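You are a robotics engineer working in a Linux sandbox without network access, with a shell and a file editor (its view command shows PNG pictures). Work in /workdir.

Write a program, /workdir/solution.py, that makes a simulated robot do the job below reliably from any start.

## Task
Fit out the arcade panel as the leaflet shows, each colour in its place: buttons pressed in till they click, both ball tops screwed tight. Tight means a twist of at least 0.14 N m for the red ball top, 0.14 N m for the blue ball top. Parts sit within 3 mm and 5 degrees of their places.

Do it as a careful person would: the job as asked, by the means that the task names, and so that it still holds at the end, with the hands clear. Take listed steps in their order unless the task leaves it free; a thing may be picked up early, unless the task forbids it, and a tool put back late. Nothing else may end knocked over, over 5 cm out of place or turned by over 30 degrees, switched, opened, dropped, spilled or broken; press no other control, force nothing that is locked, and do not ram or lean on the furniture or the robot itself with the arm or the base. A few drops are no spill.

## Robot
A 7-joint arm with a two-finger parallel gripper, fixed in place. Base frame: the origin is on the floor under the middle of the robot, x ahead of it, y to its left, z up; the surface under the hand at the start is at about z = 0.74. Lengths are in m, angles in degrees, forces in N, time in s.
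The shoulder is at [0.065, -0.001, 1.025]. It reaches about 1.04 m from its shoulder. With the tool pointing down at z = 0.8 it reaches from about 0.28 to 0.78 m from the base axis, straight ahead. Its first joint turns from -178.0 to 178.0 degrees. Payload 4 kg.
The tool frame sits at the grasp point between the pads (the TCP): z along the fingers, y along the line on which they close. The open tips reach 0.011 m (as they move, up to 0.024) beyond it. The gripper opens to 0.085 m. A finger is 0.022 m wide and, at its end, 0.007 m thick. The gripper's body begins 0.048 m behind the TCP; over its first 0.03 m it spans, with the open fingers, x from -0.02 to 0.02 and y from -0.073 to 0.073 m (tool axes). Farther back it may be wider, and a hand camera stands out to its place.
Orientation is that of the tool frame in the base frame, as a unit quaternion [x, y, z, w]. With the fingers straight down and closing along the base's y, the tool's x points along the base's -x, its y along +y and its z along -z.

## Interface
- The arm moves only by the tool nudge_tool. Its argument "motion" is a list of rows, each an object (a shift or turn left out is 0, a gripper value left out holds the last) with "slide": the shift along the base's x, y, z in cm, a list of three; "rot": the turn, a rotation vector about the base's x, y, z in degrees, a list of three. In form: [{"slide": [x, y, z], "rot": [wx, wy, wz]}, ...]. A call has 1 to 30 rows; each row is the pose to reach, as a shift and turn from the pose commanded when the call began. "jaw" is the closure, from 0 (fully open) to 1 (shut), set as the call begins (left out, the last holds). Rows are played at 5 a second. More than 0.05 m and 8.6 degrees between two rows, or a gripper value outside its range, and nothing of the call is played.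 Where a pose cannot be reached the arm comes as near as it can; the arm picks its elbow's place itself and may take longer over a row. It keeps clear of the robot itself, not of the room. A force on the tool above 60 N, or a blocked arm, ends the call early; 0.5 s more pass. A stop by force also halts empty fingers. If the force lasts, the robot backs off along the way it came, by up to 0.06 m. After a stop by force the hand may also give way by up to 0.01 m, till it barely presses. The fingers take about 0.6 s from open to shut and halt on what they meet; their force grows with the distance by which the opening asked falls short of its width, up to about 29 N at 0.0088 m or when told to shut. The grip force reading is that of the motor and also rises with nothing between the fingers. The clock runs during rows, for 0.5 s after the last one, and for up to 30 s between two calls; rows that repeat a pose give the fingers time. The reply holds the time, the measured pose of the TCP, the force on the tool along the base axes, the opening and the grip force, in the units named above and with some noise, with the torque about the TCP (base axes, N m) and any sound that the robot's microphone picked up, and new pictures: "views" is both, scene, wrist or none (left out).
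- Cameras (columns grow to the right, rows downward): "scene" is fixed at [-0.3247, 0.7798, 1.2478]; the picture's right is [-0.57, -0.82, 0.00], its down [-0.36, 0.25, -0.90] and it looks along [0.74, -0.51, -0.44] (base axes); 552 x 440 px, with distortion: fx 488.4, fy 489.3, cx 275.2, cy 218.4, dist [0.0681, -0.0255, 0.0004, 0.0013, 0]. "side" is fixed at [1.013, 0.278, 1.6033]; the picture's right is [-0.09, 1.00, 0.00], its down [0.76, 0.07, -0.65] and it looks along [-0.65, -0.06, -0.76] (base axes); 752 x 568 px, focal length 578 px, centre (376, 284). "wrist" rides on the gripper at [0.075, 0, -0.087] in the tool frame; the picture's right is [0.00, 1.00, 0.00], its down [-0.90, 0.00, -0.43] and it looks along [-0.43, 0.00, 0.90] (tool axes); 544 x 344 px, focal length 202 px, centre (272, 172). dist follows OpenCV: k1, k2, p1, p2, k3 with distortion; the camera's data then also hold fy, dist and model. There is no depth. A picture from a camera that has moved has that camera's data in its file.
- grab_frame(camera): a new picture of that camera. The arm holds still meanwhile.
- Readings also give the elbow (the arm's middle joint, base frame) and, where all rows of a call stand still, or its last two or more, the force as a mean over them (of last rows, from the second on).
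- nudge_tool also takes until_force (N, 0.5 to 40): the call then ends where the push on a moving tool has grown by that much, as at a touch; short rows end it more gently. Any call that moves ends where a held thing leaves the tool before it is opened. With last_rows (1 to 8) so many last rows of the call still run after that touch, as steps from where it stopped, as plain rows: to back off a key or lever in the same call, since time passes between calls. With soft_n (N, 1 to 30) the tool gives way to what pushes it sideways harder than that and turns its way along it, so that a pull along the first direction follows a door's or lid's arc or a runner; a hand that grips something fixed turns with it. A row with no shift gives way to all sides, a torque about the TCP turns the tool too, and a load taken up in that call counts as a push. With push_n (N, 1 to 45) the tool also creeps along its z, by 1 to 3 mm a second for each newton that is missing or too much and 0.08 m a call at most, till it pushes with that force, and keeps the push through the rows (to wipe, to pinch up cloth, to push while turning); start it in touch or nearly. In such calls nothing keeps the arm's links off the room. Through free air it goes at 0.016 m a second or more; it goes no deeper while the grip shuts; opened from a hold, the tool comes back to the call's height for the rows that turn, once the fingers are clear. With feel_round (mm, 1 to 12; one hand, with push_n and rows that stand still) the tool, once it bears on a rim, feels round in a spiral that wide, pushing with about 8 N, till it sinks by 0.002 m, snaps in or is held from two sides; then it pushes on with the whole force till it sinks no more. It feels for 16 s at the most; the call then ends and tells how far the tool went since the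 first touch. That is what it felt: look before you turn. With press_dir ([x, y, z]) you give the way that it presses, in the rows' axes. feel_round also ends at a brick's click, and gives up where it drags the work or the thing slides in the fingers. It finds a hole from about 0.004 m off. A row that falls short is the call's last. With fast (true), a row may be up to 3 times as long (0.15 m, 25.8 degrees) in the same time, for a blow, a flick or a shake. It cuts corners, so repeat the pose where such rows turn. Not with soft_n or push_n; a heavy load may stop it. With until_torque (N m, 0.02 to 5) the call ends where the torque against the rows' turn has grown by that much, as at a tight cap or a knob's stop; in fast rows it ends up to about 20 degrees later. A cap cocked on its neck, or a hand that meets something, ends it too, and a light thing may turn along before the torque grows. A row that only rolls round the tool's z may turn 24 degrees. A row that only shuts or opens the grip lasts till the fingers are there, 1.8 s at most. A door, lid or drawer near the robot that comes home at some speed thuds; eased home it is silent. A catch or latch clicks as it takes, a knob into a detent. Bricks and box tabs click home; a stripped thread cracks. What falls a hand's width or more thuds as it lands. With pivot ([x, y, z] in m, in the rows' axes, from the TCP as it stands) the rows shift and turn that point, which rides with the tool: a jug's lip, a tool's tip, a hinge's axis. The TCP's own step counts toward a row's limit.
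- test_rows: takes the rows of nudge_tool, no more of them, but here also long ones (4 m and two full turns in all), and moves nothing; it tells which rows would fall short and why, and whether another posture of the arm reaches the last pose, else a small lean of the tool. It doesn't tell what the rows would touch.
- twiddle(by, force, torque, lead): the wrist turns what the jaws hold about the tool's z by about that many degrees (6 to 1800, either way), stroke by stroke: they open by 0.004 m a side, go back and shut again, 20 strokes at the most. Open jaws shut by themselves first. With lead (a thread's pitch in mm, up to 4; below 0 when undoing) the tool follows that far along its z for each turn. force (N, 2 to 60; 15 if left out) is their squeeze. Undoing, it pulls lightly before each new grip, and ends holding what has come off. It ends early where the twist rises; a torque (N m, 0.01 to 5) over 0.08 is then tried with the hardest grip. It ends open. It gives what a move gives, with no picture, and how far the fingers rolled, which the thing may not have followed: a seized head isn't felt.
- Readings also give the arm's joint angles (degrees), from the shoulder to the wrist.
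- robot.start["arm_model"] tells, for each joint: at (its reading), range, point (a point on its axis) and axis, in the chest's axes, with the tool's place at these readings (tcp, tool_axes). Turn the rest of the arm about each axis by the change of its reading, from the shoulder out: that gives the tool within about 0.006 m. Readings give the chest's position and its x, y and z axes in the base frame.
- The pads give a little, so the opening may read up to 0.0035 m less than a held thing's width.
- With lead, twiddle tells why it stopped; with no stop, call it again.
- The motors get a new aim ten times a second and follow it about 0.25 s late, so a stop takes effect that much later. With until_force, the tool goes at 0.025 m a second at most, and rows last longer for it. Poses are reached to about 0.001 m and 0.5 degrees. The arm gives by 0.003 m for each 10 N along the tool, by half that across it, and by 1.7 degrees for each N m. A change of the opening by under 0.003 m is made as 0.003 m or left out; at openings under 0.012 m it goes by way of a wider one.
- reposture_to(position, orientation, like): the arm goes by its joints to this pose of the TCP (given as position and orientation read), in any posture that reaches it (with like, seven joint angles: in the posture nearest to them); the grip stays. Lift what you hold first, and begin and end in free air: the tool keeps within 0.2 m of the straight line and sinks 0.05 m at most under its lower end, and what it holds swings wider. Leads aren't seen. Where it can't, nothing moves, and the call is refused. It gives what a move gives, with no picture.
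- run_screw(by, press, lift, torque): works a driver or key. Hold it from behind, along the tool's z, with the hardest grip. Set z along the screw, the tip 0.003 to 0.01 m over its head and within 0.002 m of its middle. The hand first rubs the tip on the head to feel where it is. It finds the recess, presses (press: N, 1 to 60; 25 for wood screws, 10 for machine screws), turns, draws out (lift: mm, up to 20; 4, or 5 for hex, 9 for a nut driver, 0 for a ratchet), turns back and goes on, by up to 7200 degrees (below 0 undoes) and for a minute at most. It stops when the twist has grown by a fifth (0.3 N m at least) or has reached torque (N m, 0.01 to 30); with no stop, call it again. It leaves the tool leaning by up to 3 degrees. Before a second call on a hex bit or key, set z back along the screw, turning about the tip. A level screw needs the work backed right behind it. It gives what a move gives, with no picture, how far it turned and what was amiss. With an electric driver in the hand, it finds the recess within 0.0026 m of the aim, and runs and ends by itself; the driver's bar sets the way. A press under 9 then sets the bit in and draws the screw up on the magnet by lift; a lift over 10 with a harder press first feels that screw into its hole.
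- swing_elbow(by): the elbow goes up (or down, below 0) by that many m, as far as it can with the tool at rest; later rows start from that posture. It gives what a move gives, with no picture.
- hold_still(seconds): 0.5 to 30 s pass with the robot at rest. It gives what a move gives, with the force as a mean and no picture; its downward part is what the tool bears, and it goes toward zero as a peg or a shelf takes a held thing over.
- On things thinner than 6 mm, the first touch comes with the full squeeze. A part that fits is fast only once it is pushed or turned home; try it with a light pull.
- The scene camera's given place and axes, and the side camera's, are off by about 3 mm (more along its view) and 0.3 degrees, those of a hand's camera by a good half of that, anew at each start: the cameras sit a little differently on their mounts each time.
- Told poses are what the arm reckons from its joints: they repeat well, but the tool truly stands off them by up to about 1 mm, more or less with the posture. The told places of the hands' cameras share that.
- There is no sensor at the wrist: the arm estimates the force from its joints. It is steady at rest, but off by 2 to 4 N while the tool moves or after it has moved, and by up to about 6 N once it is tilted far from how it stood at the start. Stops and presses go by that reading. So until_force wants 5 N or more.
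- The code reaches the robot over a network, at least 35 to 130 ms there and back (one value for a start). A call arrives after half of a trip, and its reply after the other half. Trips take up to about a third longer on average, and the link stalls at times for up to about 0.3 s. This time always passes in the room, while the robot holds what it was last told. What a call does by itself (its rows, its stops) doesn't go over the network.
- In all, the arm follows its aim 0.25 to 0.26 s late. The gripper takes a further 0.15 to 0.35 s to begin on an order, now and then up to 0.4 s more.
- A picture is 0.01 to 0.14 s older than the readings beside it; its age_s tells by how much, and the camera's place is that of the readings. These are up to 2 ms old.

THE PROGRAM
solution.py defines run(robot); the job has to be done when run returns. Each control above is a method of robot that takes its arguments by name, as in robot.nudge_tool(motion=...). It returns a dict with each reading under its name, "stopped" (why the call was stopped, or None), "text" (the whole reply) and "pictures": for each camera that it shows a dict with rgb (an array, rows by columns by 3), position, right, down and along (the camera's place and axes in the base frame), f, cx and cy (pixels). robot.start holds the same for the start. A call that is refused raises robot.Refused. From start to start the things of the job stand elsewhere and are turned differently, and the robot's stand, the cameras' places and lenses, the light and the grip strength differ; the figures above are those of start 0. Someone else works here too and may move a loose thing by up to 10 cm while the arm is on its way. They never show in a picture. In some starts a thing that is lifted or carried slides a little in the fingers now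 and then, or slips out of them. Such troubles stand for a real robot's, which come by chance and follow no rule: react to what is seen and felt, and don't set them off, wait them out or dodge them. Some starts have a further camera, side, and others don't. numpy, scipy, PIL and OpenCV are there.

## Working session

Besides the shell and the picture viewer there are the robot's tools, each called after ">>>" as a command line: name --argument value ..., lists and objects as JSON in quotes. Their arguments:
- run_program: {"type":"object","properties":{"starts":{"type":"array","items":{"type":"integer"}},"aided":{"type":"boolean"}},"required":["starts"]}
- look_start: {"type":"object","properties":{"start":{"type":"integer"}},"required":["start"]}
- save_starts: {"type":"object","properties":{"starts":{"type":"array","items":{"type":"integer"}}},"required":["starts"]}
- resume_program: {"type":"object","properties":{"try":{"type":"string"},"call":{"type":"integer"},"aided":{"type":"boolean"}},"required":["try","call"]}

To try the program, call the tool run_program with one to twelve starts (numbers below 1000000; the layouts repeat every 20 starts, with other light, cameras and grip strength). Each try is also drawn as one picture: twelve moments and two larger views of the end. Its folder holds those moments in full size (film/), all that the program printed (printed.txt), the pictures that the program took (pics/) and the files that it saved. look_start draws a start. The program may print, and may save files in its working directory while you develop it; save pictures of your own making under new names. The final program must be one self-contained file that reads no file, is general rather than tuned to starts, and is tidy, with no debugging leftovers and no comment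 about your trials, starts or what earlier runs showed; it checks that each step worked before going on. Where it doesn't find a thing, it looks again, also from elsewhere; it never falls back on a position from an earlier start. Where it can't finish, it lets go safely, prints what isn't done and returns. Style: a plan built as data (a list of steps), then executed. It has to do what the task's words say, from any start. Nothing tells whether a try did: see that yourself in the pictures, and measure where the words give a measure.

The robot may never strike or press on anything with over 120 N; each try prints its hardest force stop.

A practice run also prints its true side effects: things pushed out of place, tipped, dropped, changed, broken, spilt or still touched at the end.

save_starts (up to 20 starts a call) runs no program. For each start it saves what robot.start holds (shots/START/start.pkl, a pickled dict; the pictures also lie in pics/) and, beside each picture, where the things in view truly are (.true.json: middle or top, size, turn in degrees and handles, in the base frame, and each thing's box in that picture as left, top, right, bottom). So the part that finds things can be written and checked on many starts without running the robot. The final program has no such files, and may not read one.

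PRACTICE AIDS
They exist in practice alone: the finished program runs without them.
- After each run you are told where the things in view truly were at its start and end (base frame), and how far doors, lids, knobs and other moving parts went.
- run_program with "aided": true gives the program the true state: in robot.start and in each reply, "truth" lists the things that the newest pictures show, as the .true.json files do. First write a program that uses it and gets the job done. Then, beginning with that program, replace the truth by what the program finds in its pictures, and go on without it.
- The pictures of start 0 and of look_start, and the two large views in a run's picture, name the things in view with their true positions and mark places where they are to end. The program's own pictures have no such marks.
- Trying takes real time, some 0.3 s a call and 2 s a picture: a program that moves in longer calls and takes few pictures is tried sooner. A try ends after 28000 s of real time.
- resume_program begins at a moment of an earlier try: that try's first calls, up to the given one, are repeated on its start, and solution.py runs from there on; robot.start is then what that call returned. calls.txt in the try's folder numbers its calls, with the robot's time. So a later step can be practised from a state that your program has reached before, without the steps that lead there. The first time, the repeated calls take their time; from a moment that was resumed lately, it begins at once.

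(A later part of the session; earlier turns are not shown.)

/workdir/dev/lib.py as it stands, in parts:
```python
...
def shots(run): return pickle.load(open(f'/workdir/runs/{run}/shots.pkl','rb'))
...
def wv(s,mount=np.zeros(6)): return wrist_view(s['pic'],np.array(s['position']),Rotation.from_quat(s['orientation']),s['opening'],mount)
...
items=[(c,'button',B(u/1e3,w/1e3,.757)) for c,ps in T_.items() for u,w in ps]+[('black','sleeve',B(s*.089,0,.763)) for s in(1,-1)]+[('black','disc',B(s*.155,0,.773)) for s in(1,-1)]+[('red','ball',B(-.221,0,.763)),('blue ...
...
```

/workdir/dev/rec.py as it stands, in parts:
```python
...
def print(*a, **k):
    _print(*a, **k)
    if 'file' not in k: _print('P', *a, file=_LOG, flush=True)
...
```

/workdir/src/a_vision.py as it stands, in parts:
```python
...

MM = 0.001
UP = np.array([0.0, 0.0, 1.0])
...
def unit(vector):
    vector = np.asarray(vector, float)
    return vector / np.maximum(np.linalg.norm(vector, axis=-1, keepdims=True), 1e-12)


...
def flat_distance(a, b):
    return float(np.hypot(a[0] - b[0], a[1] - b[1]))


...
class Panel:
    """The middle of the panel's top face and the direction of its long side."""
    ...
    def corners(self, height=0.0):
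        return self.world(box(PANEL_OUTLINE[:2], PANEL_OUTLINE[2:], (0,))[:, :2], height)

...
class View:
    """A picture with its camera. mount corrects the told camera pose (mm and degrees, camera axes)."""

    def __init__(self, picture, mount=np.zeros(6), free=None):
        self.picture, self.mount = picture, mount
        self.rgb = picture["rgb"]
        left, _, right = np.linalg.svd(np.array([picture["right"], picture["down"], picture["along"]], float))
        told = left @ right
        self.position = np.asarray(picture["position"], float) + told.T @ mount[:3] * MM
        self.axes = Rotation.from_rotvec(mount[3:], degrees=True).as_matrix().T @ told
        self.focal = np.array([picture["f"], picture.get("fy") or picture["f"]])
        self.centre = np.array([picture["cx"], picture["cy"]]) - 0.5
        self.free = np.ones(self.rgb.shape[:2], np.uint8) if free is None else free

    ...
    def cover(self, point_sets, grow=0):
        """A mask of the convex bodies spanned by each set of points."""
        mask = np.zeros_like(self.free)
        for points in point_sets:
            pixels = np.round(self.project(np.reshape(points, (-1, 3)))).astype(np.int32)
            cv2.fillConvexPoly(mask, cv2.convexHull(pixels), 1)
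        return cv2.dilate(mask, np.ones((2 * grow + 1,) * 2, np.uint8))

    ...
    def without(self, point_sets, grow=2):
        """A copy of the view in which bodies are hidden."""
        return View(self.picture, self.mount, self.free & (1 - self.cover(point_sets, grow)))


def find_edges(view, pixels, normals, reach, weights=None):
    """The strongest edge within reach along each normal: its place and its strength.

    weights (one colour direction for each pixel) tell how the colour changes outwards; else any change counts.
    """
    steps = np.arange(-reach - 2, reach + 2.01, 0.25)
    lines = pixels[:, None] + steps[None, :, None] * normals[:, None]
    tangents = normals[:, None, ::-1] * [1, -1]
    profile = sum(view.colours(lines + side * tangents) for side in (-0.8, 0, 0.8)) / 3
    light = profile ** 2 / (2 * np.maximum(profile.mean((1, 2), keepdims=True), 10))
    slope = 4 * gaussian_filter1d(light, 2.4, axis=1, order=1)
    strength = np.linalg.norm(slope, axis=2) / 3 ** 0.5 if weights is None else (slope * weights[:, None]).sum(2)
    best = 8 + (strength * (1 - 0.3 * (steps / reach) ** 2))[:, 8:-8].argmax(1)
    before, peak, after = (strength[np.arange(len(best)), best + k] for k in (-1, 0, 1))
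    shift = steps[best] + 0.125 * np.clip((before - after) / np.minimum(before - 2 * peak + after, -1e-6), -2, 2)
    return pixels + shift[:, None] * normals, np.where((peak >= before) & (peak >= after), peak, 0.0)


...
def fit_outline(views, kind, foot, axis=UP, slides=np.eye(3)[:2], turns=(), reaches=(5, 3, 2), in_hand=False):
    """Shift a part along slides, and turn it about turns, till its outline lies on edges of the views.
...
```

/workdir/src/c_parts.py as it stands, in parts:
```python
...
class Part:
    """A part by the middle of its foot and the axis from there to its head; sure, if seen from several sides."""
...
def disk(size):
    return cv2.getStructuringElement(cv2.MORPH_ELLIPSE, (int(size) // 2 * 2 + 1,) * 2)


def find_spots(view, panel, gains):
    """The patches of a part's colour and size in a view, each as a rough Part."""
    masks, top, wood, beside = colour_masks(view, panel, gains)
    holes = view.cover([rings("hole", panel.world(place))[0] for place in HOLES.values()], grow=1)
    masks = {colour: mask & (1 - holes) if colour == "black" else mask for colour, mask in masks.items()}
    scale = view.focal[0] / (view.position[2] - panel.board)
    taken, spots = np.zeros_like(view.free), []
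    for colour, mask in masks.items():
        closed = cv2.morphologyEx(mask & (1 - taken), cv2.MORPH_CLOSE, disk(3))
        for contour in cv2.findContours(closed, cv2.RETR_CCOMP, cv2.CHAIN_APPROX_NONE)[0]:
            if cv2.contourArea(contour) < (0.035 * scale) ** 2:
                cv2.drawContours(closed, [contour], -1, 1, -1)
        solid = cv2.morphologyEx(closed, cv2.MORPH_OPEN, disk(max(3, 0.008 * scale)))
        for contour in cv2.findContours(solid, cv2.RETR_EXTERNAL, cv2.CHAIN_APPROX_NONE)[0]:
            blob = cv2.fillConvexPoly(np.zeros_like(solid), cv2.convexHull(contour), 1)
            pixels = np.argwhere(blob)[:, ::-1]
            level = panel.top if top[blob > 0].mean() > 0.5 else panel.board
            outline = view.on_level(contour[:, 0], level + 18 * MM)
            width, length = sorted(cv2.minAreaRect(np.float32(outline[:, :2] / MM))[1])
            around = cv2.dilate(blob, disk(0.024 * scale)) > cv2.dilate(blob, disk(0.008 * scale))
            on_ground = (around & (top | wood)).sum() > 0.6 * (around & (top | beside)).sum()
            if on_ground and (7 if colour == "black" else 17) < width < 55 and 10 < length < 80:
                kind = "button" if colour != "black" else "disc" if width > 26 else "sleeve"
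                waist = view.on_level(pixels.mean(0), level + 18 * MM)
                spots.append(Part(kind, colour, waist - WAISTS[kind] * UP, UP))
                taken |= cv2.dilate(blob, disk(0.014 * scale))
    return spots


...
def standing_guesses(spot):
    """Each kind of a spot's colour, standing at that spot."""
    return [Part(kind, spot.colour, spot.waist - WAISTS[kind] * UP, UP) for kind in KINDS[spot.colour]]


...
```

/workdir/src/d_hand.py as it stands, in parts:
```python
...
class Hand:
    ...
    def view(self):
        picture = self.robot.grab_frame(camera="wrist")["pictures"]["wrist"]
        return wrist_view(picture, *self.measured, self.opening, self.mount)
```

View /workdir/pics/m1.png

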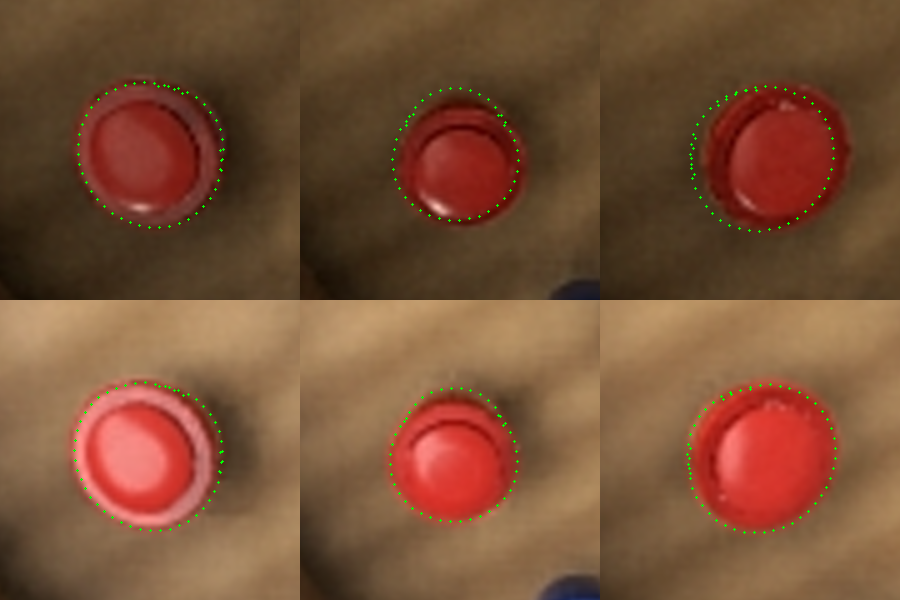

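```bash
cd /workdir && python3 - <<'EOF'
def sub(path, old, new, count=1):
    s = open(path).read()
    assert old in s, (path, old)
    open(path, 'w').write(s.replace(old, new, count))
C = 'src/c_parts.py'
sub(C, '''    """The patches of a part's colour and size in a view, each as a rough Part."""''',
       '''    """The patches of a part's colour and size in a view, each as a rough Part. The view keeps their shapes."""''')
sub(C, '''                taken |= cv2.dilate(blob, disk(0.014 * scale))
''', '''                taken |= cv2.dilate(blob, disk(0.014 * scale))
                view.patches[colour] = view.patches.get(colour, 0) | blob
''')
A = 'src/a_vision.py'
sub(A, '''    def __init__(self, picture, mount=np.zeros(6), free=None):
        self.picture, self.mount = picture, mount
''', '''    def __init__(self, picture, mount=np.zeros(6), free=None, patches=None):
        self.picture, self.mount = picture, mount
        self.patches = {} if patches is None else patches
''')
sub(A, '''self.free & (1 - self.cover(point_sets, grow)))
''', '''self.free & (1 - self.cover(point_sets, grow)), self.patches)

    def stencil(self, colour):
        """The view with nothing in it but its patches of a colour."""
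        shapes = np.zeros_like(self.rgb) + 200 * np.atleast_3d(self.patches.get(colour, np.uint8(0)))
        return View({**self.picture, "rgb": shapes + 20}, self.mount, self.free)
''')
EOF
cd dev; cat > t22.py <<'EOF'
from lib import *
import sys
from multiprocessing import Pool
def fitv(views,kind,colour,foot,axis,mode):
    turns = [UP, unit(np.cross(UP, axis))] if abs(axis[2]) < 1 else []
    m=lambda s: s.clip(0).sum()/max((s>=0).sum(),1)
    if mode==0:
        f,a,s=fit_outline(views,kind,foot,axis,np.eye(3),turns,(5,3,2,2)); return f,a,m(s),0
    st=[v.stencil(colour) for v in views]
    f,a,s0=fit_outline(st,kind,foot,axis,np.eye(3),turns,(8,4))
    f,a,s=fit_outline(views,kind,f,a,np.eye(3),turns,{1:(2,2),2:(1.5,1.25,1.25)}[mode]); return f,a,m(s),m(s0)
def job(run):
    S=shots(run); mid,yaw,mount,gains=pickle.load(open(f'/workdir/runs/{run}/cal.pkl','rb')); panel=Panel(mid,yaw)
    i=[k for k,s in enumerate(S) if s['name']=='stock'][0]
    views=[wv(s,mount) for s in S[i-7:i+1]]
    sp=[[s for s in find_spots(v,panel,gains) if unit(v.position-s.waist)[2]>0.6] for v in views]
    bv=[v.without([panel.corners()],1) for v in views]
    out=[]
    for col,kind,foot in items:
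        c=[s for ss in sp for s in ss if s.colour==col and flat_distance(s.waist,foot)<0.015]
        if not c: out.append((run,col,kind,None)); continue
        row=[]
        for mode in (0,1,2):
            r={g.kind:fitv(bv,g.kind,col,g.foot,UP,mode) for g in standing_guesses(c[0])}
            o=[v for k,v in r.items() if k!=kind]
            row.append((flat_distance(r[kind][0],foot)*1e3,abs(r[kind][0][2]-foot[2])*1e3,r[kind][2],r[kind][2]-o[0][2] if o else np.nan,r[kind][3],r[kind][3]-o[0][3] if o else np.nan))
        out.append((run,col,kind,row))
    return out
if __name__=='__main__':
    cv2.setNumThreads(1)
    runs=[r.split('/')[-1] for r in sorted(glob.glob('/workdir/runs/01[0-3]_*'))]
    R=sum(Pool().map(job,runs),[])
    print('missing',[(r[:3]) for r in R if r[3] is None])
    for key in sorted({(r[1],r[2]) for r in R}):
        a=np.array([r[3] for r in R if (r[1],r[2])==key and r[3]])
        print('%-14s'%' '.join(key),' | '.join('xy%.1f z%.1f m%.2f/%.2f d%.2f'%(a[:,m,0].max(),a[:,m,1].max(),a[:,m,2].min(),np.median(a[:,m,2]),a[:,m,3].min()) for m in range(3)),'st %.2f/%.2f d%.2f'%(a[:,1,4].min(),np.median(a[:,1,4]),a[:,1,5].min()))
EOF
nproc; time OMP_NUM_THREADS=1 python3 t22.py
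```

```text
2
missing []
black disc     xy1.5 z0.9 m0.69/0.78 d0.43 | xy1.5 z0.9 m0.68/0.77 d0.47 | xy1.5 z0.9 m0.57/0.73 d0.43 st 0.41/0.52 d0.21
black sleeve   xy1.4 z0.8 m0.70/0.86 d0.49 | xy1.4 z1.1 m0.69/0.86 d0.51 | xy1.4 z1.5 m0.50/0.81 d0.35 st 0.20/0.32 d0.15
blue ball      xy1.9 z1.0 m0.55/0.63 d0.15 | xy2.0 z1.0 m0.52/0.63 d0.15 | xy1.9 z1.1 m0.42/0.55 d0.11 st 0.43/0.52 d-0.03
blue button    xy1.7 z1.4 m0.49/0.69 d0.12 | xy1.7 z1.5 m0.54/0.69 d0.09 | xy1.7 z1.5 m0.45/0.60 d0.07 st 0.36/0.58 d0.00
green button   xy3.8 z4.1 m0.53/0.62 dnan | xy3.4 z4.0 m0.52/0.61 dnan | xy2.6 z1.6 m0.38/0.55 dnan st 0.52/0.66 dnan
orange button  xy1.7 z0.8 m0.58/0.68 dnan | xy5.2 z6.2 m0.20/0.65 dnan | xy4.6 z6.2 m0.18/0.58 dnan st 0.17/0.42 dnan
purple button  xy2.7 z1.9 m0.60/0.70 dnan | xy2.5 z5.0 m0.35/0.67 dnan | xy2.4 z6.0 m0.22/0.59 dnan st 0.22/0.48 dnan
red ball       xy1.3 z1.6 m0.53/0.62 d0.12 | xy1.3 z1.5 m0.48/0.62 d0.08 | xy1.4 z1.6 m0.39/0.58 d0.09 st 0.40/0.55 d-0.00
red button     xy4.9 z5.9 m0.32/0.53 d-0.04 | xy2.5 z2.6 m0.43/0.55 d0.00 | xy2.5 z2.6 m0.33/0.52 d-0.07 st 0.41/0.64 d-0.10
white button   xy1.8 z1.4 m0.56/0.70 dnan | xy1.8 z1.3 m0.59/0.70 dnan | xy1.8 z1.5 m0.54/0.66 dnan st 0.46/0.62 dnan
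yellow button  xy2.3 z7.5 m0.19/0.65 dnan | xy4.2 z11.8 m0.18/0.64 dnan | xy3.2 z11.6 m0.14/0.60 dnan st 0.11/0.35 dnan
real	1m5.492s
user	1m55.849s
sys	0m2.481s
```

```bash
cd /workdir && python3 - <<'EOF'
def sub(path, old, new, count=1):
    s = open(path).read()
    assert old in s, (path, old)
    open(path, 'w').write(s.replace(old, new, count))
C = 'src/c_parts.py'
sub(C, ''' The view keeps their shapes."""''', '''"""''')
sub(C, '''                view.patches[colour] = view.patches.get(colour, 0) | blob
''', '')
A = 'src/a_vision.py'
sub(A, ''', free=None, patches=None):
        self.picture, self.mount = picture, mount
        self.patches = {} if patches is None else patches
''', ''', free=None):
        self.picture, self.mount = picture, mount
''')
s = open(A).read()
a, b = s.index('\n    def stencil'), s.index('\n\ndef find_edges')
s = s[:a] + s[b:]
open(A, 'w').write(s.replace(', self.patches)', ')'))
sub(A, '''    best = 8 + (strength''', '''    if weights is None and reach > HUE[1]:
        chroma = profile - profile.mean(2, keepdims=True)
        hue = chroma / (np.linalg.norm(chroma, axis=2, keepdims=True) + HUE[2])
        strength = strength + HUE[0] * 4 * np.linalg.norm(gaussian_filter1d(hue, 2.4, axis=1, order=1), axis=2)
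    best = 8 + (strength''')
sub(A, '''MM = 0.001''', '''HUE = [0, 2, 8]
MM = 0.001''')
EOF
cd dev; python3 - <<'EOF'
s=open('t22.py').read()
a,b=s.index('    if mode==0:'),s.index('def job')
s=s[:a]+'''    HUE[:]=[(0,2,8),(150,2,8),(400,2,8),(100,0,8)][mode]
    f,a,s=fit_outline(views,kind,foot,axis,np.eye(3),turns,(5,3,2,2)); return f,a,m(s),0
'''+s[b:]
s=s.replace('(0,1,2):','(0,1,2,3):').replace('range(3)),\'st %.2f/%.2f d%.2f\'%(a[:,1,4].min(),np.median(a[:,1,4]),a[:,1,5].min()))','range(4)))')
open('t22.py','w').write(s)
EOF
time OMP_NUM_THREADS=1 python3 t22.py
```

```text
missing []
black disc     xy1.5 z0.9 m0.69/0.78 d0.43 | xy1.5 z0.9 m0.68/0.77 d0.44 | xy1.5 z1.0 m0.38/0.78 d0.23 | xy1.8 z2.1 m0.40/0.66 d0.12
black sleeve   xy1.4 z0.8 m0.70/0.86 d0.49 | xy1.4 z0.8 m0.70/0.86 d0.52 | xy5.6 z1.4 m0.16/0.86 d0.00 | xy1.3 z0.8 m0.54/0.78 d0.34
blue ball      xy1.9 z1.0 m0.55/0.63 d0.15 | xy2.0 z1.1 m0.52/0.64 d0.09 | xy2.0 z1.0 m0.52/0.64 d0.12 | xy1.7 z1.8 m0.67/0.79 d0.20
blue button    xy1.7 z1.4 m0.49/0.69 d0.12 | xy1.7 z1.6 m0.50/0.69 d0.06 | xy1.7 z1.6 m0.52/0.69 d0.10 | xy1.8 z2.1 m0.56/0.68 d0.10
green button   xy3.8 z4.1 m0.53/0.62 dnan | xy3.4 z4.0 m0.50/0.61 dnan | xy3.3 z4.1 m0.52/0.60 dnan | xy2.8 z2.6 m0.42/0.64 dnan
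orange button  xy1.7 z0.8 m0.58/0.68 dnan | xy1.7 z0.9 m0.59/0.67 dnan | xy1.7 z0.8 m0.58/0.69 dnan | xy1.7 z1.2 m0.56/0.67 dnan
purple button  xy2.7 z1.9 m0.60/0.70 dnan | xy2.4 z1.3 m0.62/0.70 dnan | xy2.5 z1.4 m0.60/0.70 dnan | xy2.3 z1.8 m0.49/0.71 dnan
red ball       xy1.3 z1.6 m0.53/0.62 d0.12 | xy1.3 z1.5 m0.48/0.62 d0.10 | xy1.4 z1.5 m0.47/0.62 d0.08 | xy1.2 z1.7 m0.56/0.69 d0.17
red button     xy4.9 z5.9 m0.32/0.53 d-0.04 | xy2.5 z2.5 m0.42/0.55 d-0.02 | xy2.5 z2.9 m0.41/0.55 d-0.01 | xy2.6 z2.4 m0.43/0.61 d-0.03
white button   xy1.8 z1.4 m0.56/0.70 dnan | xy1.8 z1.3 m0.59/0.70 dnan | xy1.8 z1.4 m0.57/0.70 dnan | xy1.7 z1.3 m0.47/0.68 dnan
yellow button  xy2.3 z7.5 m0.19/0.65 dnan | xy1.9 z6.4 m0.21/0.65 dnan | xy1.9 z7.1 m0.23/0.65 dnan | xy1.8 z6.7 m0.21/0.67 dnan
real	1m11.004s
user	2m6.542s
sys	0m1.502s
```

```bash
cd /workdir && python3 - <<'EOF'
def sub(path, old, new, count=1):
    s = open(path).read()
    assert old in s, (path, old)
    open(path, 'w').write(s.replace(old, new, count))
A = 'src/a_vision.py'
sub(A, 'HUE = [0, 2, 8]\n', '')
sub(A, '''    if weights is None and reach > HUE[1]:
        chroma = profile - profile.mean(2, keepdims=True)
        hue = chroma / (np.linalg.norm(chroma, axis=2, keepdims=True) + HUE[2])
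        strength = strength + HUE[0] * 4 * np.linalg.norm(gaussian_filter1d(hue, 2.4, axis=1, order=1), axis=2)
''', '''    if weights is None and reach > 2:
        chroma = profile - profile.mean(2, keepdims=True)
        hue = chroma / (np.linalg.norm(chroma, axis=2, keepdims=True) + 8)
        strength += 600 * np.linalg.norm(gaussian_filter1d(hue, 2.4, axis=1, order=1), axis=2)
''')
sub(A, '''else any change counts.
''', '''else any change counts,
    and in a wide search a change of hue most of all, since it tells a part's outline from the shading within.
''')
EOF
awk '/T grasp black disc at player 2/{f=1} f' runs/013_start1057/log.txt | grep -v picture | cut -c1-200 | sed -e 's/  */ /g' -e 's/black disc at player 2 stick//' -e 's/np.float64//' | grep -v "jaw': 0.41" | head -62
```

```text
T grasp  grasp=Grasp(yaw=(-165.03702176019823), tilt=0, shift=0.0, width=0.04, drawback=0.0)
c340 nudge t484.7 [154.7 -0.3 161.3] y-165 o56.4 F [-1.7, 0.8, 0.7] Tz -0.01 {'jaw': 0.3411764705882353} 
c341 nudge t486.1 [153.9 -0.4 68.8] y-165 o56.4 F [1.8, 1.7, 0.6] Tz 0.14 
c342 nudge t488.3 [154.2 -0.1 33. ] y-165 o56.4 F [-0.5, -0.2, 0.2] Tz 0.14 {'until_force': 6} 
T B part=<black disc [154.5 -0.6 16.2] ax[ 0 0 100] m0.66 sure> rivals=[<black sleeve [153.7 -1.4 2.8] ax[ 0 0 100] m0.26 >]
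c344 nudge t490.5 [153.9 -0.1 33.7] y-165 o40.0 F [-0.4, -0.3, 0.3] Tz 0.16 {'jaw': 1.0} 
c345 nudge t492.0 [154.5 -0.6 53.7] y-165 o40.0 F [1.5, 0.9, 0.0] Tz 0.1 
c346 nudge t494.0 [154.5 -0.2 161.7] y-165 o0.0 F [-0.4, 0.2, 1.0] Tz 0.2 stopped in row 3: the held thing left the tool; the commanded pose is now the measured one {'heard': 'thud', 'stopped in row
P : a move ended early (stopped in row 3: the held thing left the tool)
T setback  view=#64
c348 nudge t495.5 [154.4 -0.3 161.8] y-165 o0.0 F [-0.3, 0.6, 0.6] Tz 0.18 
P : the part has dropped
T setback  view=#65
T study rough=<black disc [172.3 35.6 17.1] ax[ 0 0 100] m0.92 > middle=[173.3 33.6 10.1] part=<black disc [172.1 34.9 -0.1] ax[ 0 0 100] m0.58 > seen=3
c358 nudge t505.4 [172.5 -3.3 160.6] y-135 o56.4 F [-1.4, 2.1, 0.1] Tz 0.16 {'jaw': 0.3411764705882353} 
T A part=<black disc [172.1 34.9 -0.1] ax[ 0 0 100] m0.58 sure> moved=[-0. -0.1 0. ] share=0.7837 colours={'black'}
T grasp  grasp=Grasp(yaw=(-135.03702176019823), tilt=0, shift=0.0, width=0.04, drawback=0.0)
c360 nudge t507.1 [171.5 34.9 161.1] y-135 o56.4 F [-0.1, 1.0, -0.6] Tz 0.08 {'jaw': 0.3411764705882353} 
c361 nudge t508.5 [171.9 34.4 52.3] y-135 o56.4 F [1.2, 0.4, 0.6] Tz 0.15 
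c362 nudge t511.1 [172. 34.4 19.9] y-135 o56.4 F [0.2, 1.8, 0.2] Tz 0.26 {'until_force': 6} stopped in row 9: the force on the tool changed by as much as was asked; the commanded pose now lies on t
c363 nudge t511.9 [172.3 34.6 22.1] y-135 o56.4 F [0.3, 0.4, -0.8] Tz 0.23 
T B part=<black disc [172.2 34.7 -0.5] ax[ 0 0 100] m-1.00 sure> rivals=[<black sleeve [172.6 36.3 -15.8] ax[ 0 0 100] m0.53 >]
c365 nudge t514.0 [172.2 34.9 22.9] y-135 o40.0 F [-0.9, 1.7, 1.7] Tz 0.27 {'jaw': 1.0} 
c366 nudge t515.2 [172. 34.6 42.5] y-135 o40.0 F [0.8, 0.5, 0.8] Tz 0.11 
c367 nudge t516.9 [171.5 33.9 160.8] y-135 o27.1 F [0.5, 2.9, 0.9] Tz 0.12 stopped in row 3: the held thing left the tool; the commanded pose is now the measured one {'stopped in row 3': 'the held t
P : a move ended early (stopped in row 3: the held thing left the tool)
T setback  view=#72
c369 nudge t518.5 [171.8 34.3 161. ] y-135 o0.0 F [-1.5, 1.3, 0.2] Tz 0.08 
P : the part has dropped
T setback  view=#73
T study rough=<black disc [303.5 39. 17.1] ax[ 0 0 100] m0.94 > middle=[308.9 37.1 1.7] part=<black disc [308.4 36.6 -0.4] ax[ 0 0 100] m0.87 > seen=3
c379 nudge t529.5 [318.1 -0.1 160.8] y-120 o56.4 F [-0.7, 2.1, -0.1] Tz 0.05 {'jaw': 0.3411764705882353} 
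T A part=<black disc [308.4 36.6 -0.4] ax[ 0 0 100] m0.87 sure> moved=[ 0.2 -0.4 0. ] share=0.8467 colours={'black'}
T grasp  grasp=Grasp(yaw=(-120.03702176019823), tilt=0, shift=0.0, width=0.04, drawback=0.0)
c381 nudge t531.2 [309.1 36.4 160.9] y-120 o56.4 F [1.3, 1.9, 1.1] Tz 0.17 {'jaw': 0.3411764705882353} 
c382 nudge t532.7 [308.7 36.3 51.7] y-120 o56.4 F [0.3, 0.2, 1.0] Tz 0.17 
c383 nudge t535.2 [309. 36.6 20.1] y-120 o56.4 F [-1.4, 1.8, 0.7] Tz 0.16 {'until_force': 6} stopped in row 9: the force on the tool changed by as much as was asked; the commanded pose now lies on 
c384 nudge t536.0 [309.1 36.8 22.2] y-120 o56.4 F [1.2, 0.1, 0.4] Tz 0.13 
T B part=<black disc [308.8 36.4 0.1] ax[ 0 0 100] m0.87 sure> rivals=[<black sleeve [309.6 36. -12.5] ax[ 0 0 100] m0.25 >]
c386 nudge t537.8 [308.6 37.6 26.5] y-120 o0.0 F [-0.6, 1.0, 8.0] Tz 0.2 {'jaw': 1.0} 
c387 nudge t539.9 [308.5 37.5 26.9] y-120 o55.9 F [0.9, -0.2, -1.0] Tz 0.14 {'jaw': 0.3411764705882353} 
P : the grip has the wrong width
T setback  view=#80
c389 nudge t541.4 [308.8 36.3 157.5] y-120 o55.9 F [1.1, -0.1, 1.2] Tz 0.26 
T study rough=<black disc [311.5 38.7 17.1] ax[ 0 0 100] m0.93 > middle=[310.2 37.7 1.9] part=<black disc [309.6 37.1 -0.4] ax[ 0 0 100] m0.89 > seen=3
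c398 nudge t552.3 [319.5 0.8 160. ] y-120 o55.9 F [0.2, 1.7, 0.4] Tz 0.23 {'jaw': 0.3411764705882353} 
T A part=<black disc [309.6 37.1 -0.4] ax[ 0 0 100] m0.89 sure> moved=[ 0.2 -0.2 0. ] share=0.9016 colours={'black'}
T grasp  grasp=Grasp(yaw=(-120.03702176019823), tilt=0, shift=0.0, width=0.04, drawback=0.0)
c400 nudge t554.1 [310. 37.2 160.1] y-120 o55.9 F [0.1, 0.5, 1.6] Tz 0.12 {'jaw': 0.3411764705882353} 
c401 nudge t555.5 [310.3 37.1 50.9] y-120 o55.9 F [-0.5, 2.3, 0.3] Tz 0.11 
c402 nudge t558.0 [310.4 37.3 20.1] y-120 o55.9 F [-0.4, 1.0, 1.3] Tz 0.07 {'until_force': 6} stopped in row 9: the force on the tool changed by as much as was asked; the commanded pose now lies on 
c403 nudge t558.8 [310.3 37.7 22.1] y-120 o55.9 F [-0.1, 0.1, -2.5] Tz -0.08 
T B part=<black disc [309.9 37.1 -0.1] ax[ 0 0 100] m0.90 sure> rivals=[<black sleeve [309.9 36.6 -12.4] ax[ 0 0 100] m0.24 >]
c405 nudge t561.2 [312. 37.9 26.4] y-120 o0.0 F [1.0, -0.4, 7.7] Tz 0.08 {'jaw': 1.0} 
c406 nudge t563.1 [311.6 37.7 26.8] y-120 o56.4 F [0.2, -0.9, 0.1] Tz 0.07 {'jaw': 0.3411764705882353} 
P : the grip has the wrong width
T setback  view=#87
c408 nudge t564.6 [309.7 37.2 157.5] y-120 o56.4 F [-0.5, 1.2, 0.3] Tz -0.01 
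T study rough=<black disc [330.7 45. 17.1] ax[ 0 0 100] m0.96 > middle=[330.7 44.2 2.5] part=<black disc [330.1 43.5 0.1] ax[ 0 0 100] m0.92 > seen=3
c417 nudge t574.9 [330.6 6. 161.1] y-135 o56.4 F [1.2, 1.4, 1.0] Tz 0.07 {'jaw': 0.3411764705882353} 
T A part=<black disc [330.1 43.5 0.1] ax[ 0 0 100] m0.92 sure> moved=[-0. -0.2 0. ] share=0.9127 colours={'black'}
T grasp  grasp=Grasp(yaw=(-135.03702176019823), tilt=0, shift=0.0, width=0.04, drawback=0.0)
```

```bash
cd /workdir; ls; wc -l src/*; cat dev/build.sh; cat src/a_vision.py
```

```text
dev
pics
runs
sheet.py
shots
solution.py
src
start0
  342 src/a_vision.py
  116 src/b_panel.py
  154 src/c_parts.py
  154 src/d_hand.py
  257 src/e_bench.py
  426 src/f_job.py
 1449 total
#!/bin/bash
cd /workdir; cat src/[a-y]_*.py dev/rec.py $@ > solution.py; python3 -m pyflakes solution.py 2>/dev/null | head; python3 -c "import ast;ast.parse(open('solution.py').read())"; wc -l solution.py
"""Fit out the arcade panel: 13 snap-in buttons, two shaft sleeves, two dust discs, two ball tops.

The panel is found in the pictures and serves as the target on which the wrist camera is calibrated.
The leaflet's steps are then built as a list and executed; each one is checked by sight, feel or sound.
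Lengths are in metres and angles in degrees.
"""
from dataclasses import dataclass, replace

import cv2
import numpy as np
from scipy.ndimage import gaussian_filter1d
from scipy.optimize import least_squares
from scipy.spatial.transform import Rotation

MM = 0.001
UP = np.array([0.0, 0.0, 1.0])

# ---------------------------------------------------------------- the kit

# Places on the panel, from its middle: along it (player 1 to player 2) and towards its back.
HOLES = {f"player {player} {row} {column + 1}": np.array([u + shift, v + offset]) * MM
         for player, shift in ((1, 0), (2, 240))
         for row, offset in (("back", 0), ("front", -42))
         for column, (u, v) in enumerate(((-125, 3), (-83, 15), (-41, 9)))}
HOLES["start"] = np.array([0, 63]) * MM
SHAFTS = {"player 1 stick": np.array([-195, -11]) * MM, "player 2 stick": np.array([45, -11]) * MM}
HOLE_RADIUS = 14.8 * MM
PANEL_OUTLINE = np.array([-239.8, 239.8, -94.0, 95.7]) * MM
RED_STRIPE = np.array([-221.0, -19.4, -81.9, -77.8]) * MM
BLUE_STRIPE = np.array([19.4, 221.0, -81.9, -77.8]) * MM
PANEL_OVER_TABLE = 0.087
PANEL_OVER_BOARD = 0.070
TABLE_HEIGHT = 0.74
SHAFT_HEIGHT = 36 * MM
FULL_OPENING = 0.085

# Outlines of the parts: convex pieces, each a list of (radius, height over the part's foot) in mm.
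BALL_RADIUS, BALL_MIDDLE = 17.5, 15.5
SHAPES = {
    "button": [[(13.0, 0.0), (14.6, 2.0), (14.6, 18.0)], [(17.0, 18.0), (17.0, 22.3), (16.3, 23.0)],
               [(13.2, 23.0), (13.2, 26.5), (11.5, 28.0)]],
    "sleeve": [[(7.0, 0.0), (7.0, 29.0)]],
    "disc": [[(20.0, 0.0), (20.0, 2.0)]],
    "ball": [[(BALL_RADIUS * np.cos(a), BALL_MIDDLE + BALL_RADIUS * np.sin(a))
              for a in np.radians(np.arange(-62, 90, 7.5))]],
    "shaft": [[(4.5, 0.0), (4.5, 36.0)]],
    "hole": [[(15.5, 0.0)]],
}
# The rims of the dark band round a button's cap, under the hand: radius, height, and the change of light outwards.
CREASES = {"button": ((16.35, 24.1, 1), (12.7, 26.6, -1))}
WAISTS = {"button": 20.5 * MM, "sleeve": 14.5 * MM, "disc": 1 * MM, "ball": BALL_MIDDLE * MM, "shaft": 18 * MM}
HEIGHTS = {kind: max(height for piece in pieces for _, height in piece) * MM for kind, pieces in SHAPES.items()}
# How high over the panel a part's foot is when it is home.
SEATS = {"button": -18 * MM, "sleeve": 0.0, "disc": 0.0, "ball": 30.5 * MM}
KINDS = {"red": ("button", "ball"), "blue": ("button", "ball"), "yellow": ("button",), "green": ("button",),
         "purple": ("button",), "orange": ("button",), "white": ("button",), "black": ("sleeve", "disc")}
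# Range of hue and least saturation; where that is None, the colour has to be more vivid than the wood.
HUES = {"blue": (200, 250, 0.28), "green": (75, 160, 0.2), "purple": (250, 330, 0.25), "red": (-25, 14, 0.4),
        "yellow": (35, 70, None), "orange": (14, 35, None)}
# Colours that shadows and glare can mimic.
FAINT_COLOURS = ("black", "white")


@dataclass
class Grip:
    """How a part is taken: its width, the openings to come and to let go with, the TCP's height over its waist."""
    width: float
    wide: float
    ajar: float
    depth: float


GRIPS = {"button": Grip(0.034, 0.050, 0.039, 14.5 * MM), "sleeve": Grip(0.0144, 0.035, 0.030, 21.5 * MM),
         "disc": Grip(0.040, 0.056, 0.050, 16 * MM), "ball": Grip(0.0347, 0.052, 0.050, 14.5 * MM)}
# The most that the hand is tilted to put a part in, and the tilt with which it stands a fallen one up.
MOST_TILT, RIGHTING_TILT = 20, -68
# A ball top's thread: its pitch, and the turns from its start to its end.
PITCH, THREAD_TURNS = 1 * MM, 5.5
# The twist in N m that a ball top has to resist: the 0.14 asked for, and a margin for the noise of the reading.
TIGHT_TWIST = 0.19
# Places on the panel with nothing on them.
BARE_SPOTS = ((0.0, -0.045), (0.04, -0.058), (-0.185, -0.058), (-0.19, 0.05), (0.065, 0.055))
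# Poses for the first looks: along the panel, towards its back, height over it, and the turn of the hand.
STOCK_LOOKS = ((0.10, -0.01, 0.09, -90), (0.12, -0.03, 0.09, -30), (0.30, -0.08, 0.15, 0), (0.0, -0.16, 0.15, 0),
               (-0.09, -0.01, 0.09, 45), (-0.06, -0.01, 0.09, 90), (-0.30, -0.08, 0.15, 0))
SEARCH_LOOKS = [(u, v) for u in (-0.5, -0.25, 0.0, 0.25, 0.5) for v in (-0.17, 0.0, 0.14)]
# Where to try next when a part won't go on, in mm along and across the pads.
NUDGES = ((0, 0), (0, 0), (1.5, 0), (-1.5, 0), (0, 1.5), (0, -1.5), (3.5, 0), (-3.5, 0))


def unit(vector):
    vector = np.asarray(vector, float)
    return vector / np.maximum(np.linalg.norm(vector, axis=-1, keepdims=True), 1e-12)


def heading(degrees):
    return np.array([np.cos(np.radians(degrees)), np.sin(np.radians(degrees)), 0.0])


def bearing(vector):
    return float(np.degrees(np.arctan2(vector[1], vector[0])))


def wrap(degrees):
    return (degrees + 180.0) % 360.0 - 180.0


def at_height(point, z):
    return np.array([point[0], point[1], z])


def flat_distance(a, b):
    return float(np.hypot(a[0] - b[0], a[1] - b[1]))


@dataclass
class Panel:
    """The middle of the panel's top face and the direction of its long side."""
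    middle: np.ndarray
    yaw: float

    @property
    def top(self):
        return self.middle[2]

    @property
    def board(self):
        return self.top - PANEL_OVER_BOARD

    def world(self, uv, height=0.0):
        uv = np.asarray(uv, float)
        return self.middle + uv[..., :1] * heading(self.yaw) + uv[..., 1:2] * heading(self.yaw + 90) + height * UP

    def local(self, points):
        offset = np.asarray(points) - self.middle
        return np.stack([offset @ heading(self.yaw), offset @ heading(self.yaw + 90), offset[..., 2]], -1)

    def corners(self, height=0.0):
        return self.world(box(PANEL_OUTLINE[:2], PANEL_OUTLINE[2:], (0,))[:, :2], height)

    def moved(self, change):
        return Panel(self.middle + np.asarray(change[:3]) * MM, self.yaw + change[3])

    def outside_by(self, points):
        """How far points lie beside the panel, seen from above (negative over it)."""
        beyond = np.abs(self.local(points)[..., :2]) - PANEL_OUTLINE[[1, 3]]
        return np.linalg.norm(np.maximum(beyond, 0), axis=-1) + np.minimum(beyond.max(-1), 0)


# ---------------------------------------------------------------- pictures

class View:
    """A picture with its camera. mount corrects the told camera pose (mm and degrees, camera axes)."""

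    def __init__(self, picture, mount=np.zeros(6), free=None):
        self.picture, self.mount = picture, mount
        self.rgb = picture["rgb"]
        left, _, right = np.linalg.svd(np.array([picture["right"], picture["down"], picture["along"]], float))
        told = left @ right
        self.position = np.asarray(picture["position"], float) + told.T @ mount[:3] * MM
        self.axes = Rotation.from_rotvec(mount[3:], degrees=True).as_matrix().T @ told
        self.focal = np.array([picture["f"], picture.get("fy") or picture["f"]])
        self.centre = np.array([picture["cx"], picture["cy"]]) - 0.5
        self.free = np.ones(self.rgb.shape[:2], np.uint8) if free is None else free

    def remounted(self, mount):
        return View(self.picture, mount, self.free)

    def project(self, points):
        seen = (np.asarray(points) - self.position) @ self.axes.T
        xy = np.clip(seen[..., :2] / np.maximum(seen[..., 2:], 1e-3), -30, 30)
        if self.picture.get("dist") is not None:
            square = np.minimum((xy ** 2).sum(-1, keepdims=True), 1.0)
            xy = xy * (1 + self.picture["dist"][0] * square + self.picture["dist"][1] * square ** 2)
        return xy * self.focal + self.centre

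    def on_level(self, pixels, z):
        """Where the rays through pixels of the wrist camera meet the level z."""
        xy = (np.asarray(pixels, float) - self.centre) / self.focal
        rays = np.concatenate([xy, np.ones_like(xy[..., :1])], -1) @ self.axes
        return self.position + rays * ((z - self.position[2]) / np.minimum(rays[..., 2:], -1e-3))

    def colours(self, pixels):
        pixels = np.asarray(pixels, np.float32)
        grid = pixels.reshape(len(pixels), -1, 2)
        found = cv2.remap(self.rgb.astype(np.float32), grid, None, cv2.INTER_CUBIC, borderMode=cv2.BORDER_REPLICATE)
        return found.reshape(pixels.shape[:-1] + (3,))

    def shows(self, pixels, border=3):
        """Which pixels lie in the picture and are not hidden."""
        height, width = self.free.shape
        x, y = np.round(np.moveaxis(np.asarray(pixels), -1, 0)).astype(int)
        inside = (x >= border) & (x < width - border) & (y >= border) & (y < height - border)
        return inside & (self.free[np.clip(y, 0, height - 1), np.clip(x, 0, width - 1)] > 0)

    def cover(self, point_sets, grow=0):
        """A mask of the convex bodies spanned by each set of points."""
        mask = np.zeros_like(self.free)
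        for points in point_sets:
            pixels = np.round(self.project(np.reshape(points, (-1, 3)))).astype(np.int32)
            cv2.fillConvexPoly(mask, cv2.convexHull(pixels), 1)
        return cv2.dilate(mask, np.ones((2 * grow + 1,) * 2, np.uint8))

    def hide(self, point_sets, grow=2):
        self.free &= 1 - self.cover(point_sets, grow)

    def without(self, point_sets, grow=2):
        """A copy of the view in which bodies are hidden."""
        return View(self.picture, self.mount, self.free & (1 - self.cover(point_sets, grow)))


def find_edges(view, pixels, normals, reach, weights=None):
    """The strongest edge within reach along each normal: its place and its strength.

    weights (one colour direction for each pixel) tell how the colour changes outwards; else any change counts,
    and in a wide search a change of hue most of all, since it tells a part's outline from the shading within.
    """
    steps = np.arange(-reach - 2, reach + 2.01, 0.25)
    lines = pixels[:, None] + steps[None, :, None] * normals[:, None]
    tangents = normals[:, None, ::-1] * [1, -1]
    profile = sum(view.colours(lines + side * tangents) for side in (-0.8, 0, 0.8)) / 3
    light = profile ** 2 / (2 * np.maximum(profile.mean((1, 2), keepdims=True), 10))
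    slope = 4 * gaussian_filter1d(light, 2.4, axis=1, order=1)
    strength = np.linalg.norm(slope, axis=2) / 3 ** 0.5 if weights is None else (slope * weights[:, None]).sum(2)
    if weights is None and reach > 2:
        chroma = profile - profile.mean(2, keepdims=True)
        hue = chroma / (np.linalg.norm(chroma, axis=2, keepdims=True) + 8)
        strength += 600 * np.linalg.norm(gaussian_filter1d(hue, 2.4, axis=1, order=1), axis=2)
    best = 8 + (strength * (1 - 0.3 * (steps / reach) ** 2))[:, 8:-8].argmax(1)
    before, peak, after = (strength[np.arange(len(best)), best + k] for k in (-1, 0, 1))
    shift = steps[best] + 0.125 * np.clip((before - after) / np.minimum(before - 2 * peak + after, -1e-6), -2, 2)
    return pixels + shift[:, None] * normals, np.where((peak >= before) & (peak >= after), peak, 0.0)


def rings(kind, foot, axis=UP, count=48):
    """Points on the rims of a part, as one array for each convex piece."""
    first = unit(np.cross(axis, [1, 0, 0] if abs(axis[0]) < 0.8 else [0, 1, 0]))
    angles = np.linspace(0, 2 * np.pi, count, endpoint=False)[:, None]
    circle = np.cos(angles) * first + np.sin(angles) * np.cross(axis, first)
    return [np.concatenate([foot + (radius * circle + height * axis) * MM for radius, height in piece])
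            for piece in SHAPES[kind]]


def silhouette(view, kind, foot, axis=UP, spacing=2.0):
    """Points of a part that lie on its outline in a view, with the outward normals there."""
    pieces = rings(kind, foot, axis)
    flat = [view.project(piece).astype(np.float32) for piece in pieces]
    hulls = [cv2.convexHull(pixels, returnPoints=False).ravel() for pixels in flat]
    points, normals = [], []
    for index, (piece, pixels, hull) in enumerate(zip(pieces, flat, hulls)):
        loop = np.append(hull, hull[0])
        sides = np.diff(pixels[loop], axis=0)
        run = np.concatenate([[0], np.cumsum(np.linalg.norm(sides, axis=1))])
        marks = np.linspace(0, run[-1], int(np.clip(run[-1] / spacing, 16, 120)), endpoint=False)
        on_piece = np.stack([np.interp(marks, run, piece[loop, k]) for k in range(3)], 1)
        outward = unit(sides[np.clip(np.searchsorted(run, marks, "right") - 1, 0, len(sides) - 1)][:, ::-1] * [1, -1])
        beyond = view.project(on_piece) + 0.7 * outward
        keep = np.ones(len(marks), bool)
        for other in set(range(len(pieces))) - {index}:
            corners = flat[other][hulls[other]]
            along = np.roll(corners, -1, 0) - corners
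            offset = beyond[:, None] - corners
            keep &= ~(along[:, 0] * offset[..., 1] - along[:, 1] * offset[..., 0] >= 0).all(1)
        points.append(on_piece[keep])
        normals.append(outward[keep])
    return np.concatenate(points), np.concatenate(normals)


def creases(view, kind, foot, axis):
    """Points on the near side of a part's inner rims, their outward normals, and the colour change across them."""
    near = unit(np.cross(np.cross(axis, view.position - foot), axis))
    angles = np.radians(np.linspace(-75, 75, 25))[:, None]
    outward = np.cos(angles) * near + np.sin(angles) * np.cross(axis, near)
    for radius, height, change in CREASES.get(kind, ()):
        points = foot + (radius * outward + height * axis) * MM
        along = unit(np.gradient(view.project(points), axis=0))
        yield points, along[:, ::-1] * [-1, 1], np.full((len(points), 3), change / 3)


def fit_outline(views, kind, foot, axis=UP, slides=np.eye(3)[:2], turns=(), reaches=(5, 3, 2), in_hand=False):
    """Shift a part along slides, and turn it about turns, till its outline lies on edges of the views.

    If it is in the hand in the last view, its creases count there too.
    Returns its foot, its axis and, for each view, the share of its outline that has an edge on it (-1 if hidden).
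    """
    slides, turns = np.reshape(slides, (-1, 3)), np.reshape(turns, (-1, 3))
    for reach in reaches:
        pivot = foot + axis * WAISTS[kind]
        lines = [(index, *silhouette(view, kind, foot, axis), None) for index, view in enumerate(views)]
        lines += [(len(views) - 1, *line) for line in creases(views[-1], kind, foot, axis) if in_hand]
        found = []
        for index, points, normals, weights in lines:
            view = views[index]
            pixels = view.project(points)
            seen = view.shows(pixels) & view.shows(pixels + 2 * normals)
            if seen.mean() > 0.3:
                edges, strength = find_edges(view, pixels, normals, reach if weights is None else min(reach, 3), weights)
                moves = [MM * slide for slide in slides] + [np.cross(turn, points - pivot) * 0.05 for turn in turns]
                shifts = [10 * (view.project(points + 0.1 * move) - pixels) for move in moves] + [edges - pixels]
                found.append(np.stack([(shift * normals).sum(1) for shift in shifts]
                                      + [strength > 2.5, np.full(len(points), index)], 1)[seen])
        if not found:
            return foot, axis, -np.ones(len(views))
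        found = np.concatenate(found)
        rows, (gaps, strong, source) = found[:, :-3], found[:, -3:].T
        change = np.zeros(rows.shape[1])
        for scale in (reach, reach / 2, 0.6, 0.4, 0.4):
            weight = strong / (1 + ((gaps - rows @ change) / scale) ** 2)
            change = np.linalg.solve(rows.T @ (rows * weight[:, None]) + 0.02 * np.eye(len(change)),
                                     rows.T @ (gaps * weight))
        turn = Rotation.from_rotvec(change[len(slides):] @ turns * 0.05)
        foot = pivot + turn.apply(foot - pivot) + change[:len(slides)] @ slides * MM
        axis = turn.apply(axis)
    hits = strong * np.exp(-((gaps - rows @ change) / 0.7) ** 2)
    return foot, axis, np.array([hits[source == index].mean() if index in source else -1 for index in range(len(views))])


def tip_reach(opening):
    """How far the fingertips stand beyond the TCP."""
    return (24 - 13 * (opening / FULL_OPENING) ** 2.6) * MM


def box(x, y, z):
    return np.array([(a, b, c) for a in x for b in y for c in z], float)


def finger_bodies(opening):
    """The corners of both fingers' pads and knuckles, in the tool's axes."""
    tip, inner = tip_reach(opening), opening / 2
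    pad = np.concatenate([box((-0.011, 0.011), (inner, inner + 0.008), (tip, tip - 0.038)),
                          box((-0.008, 0.008), (inner + 0.014,), (tip - 0.006, tip - 0.038))])
    knuckle = np.concatenate([box((-0.012, 0.012), (inner, inner + 0.014), (tip - 0.033,)),
                              box((-0.018, 0.018), (inner, inner + 0.032), (tip - 0.047, tip - 0.06))])
    return [body * [1, side, 1] for body in (pad, knuckle) for side in (1, -1)]


def wrist_view(picture, position, rotation, opening, mount):
    """A view from the wrist camera, with the gripper masked out."""
    view = View(picture, mount)
    view.hide([position + rotation.apply(body) for body in finger_bodies(opening)], grow=0)
    view.free[int(view.project(position + rotation.apply([0.0, 0, -0.024]))[1]):] = 0
    return view
```

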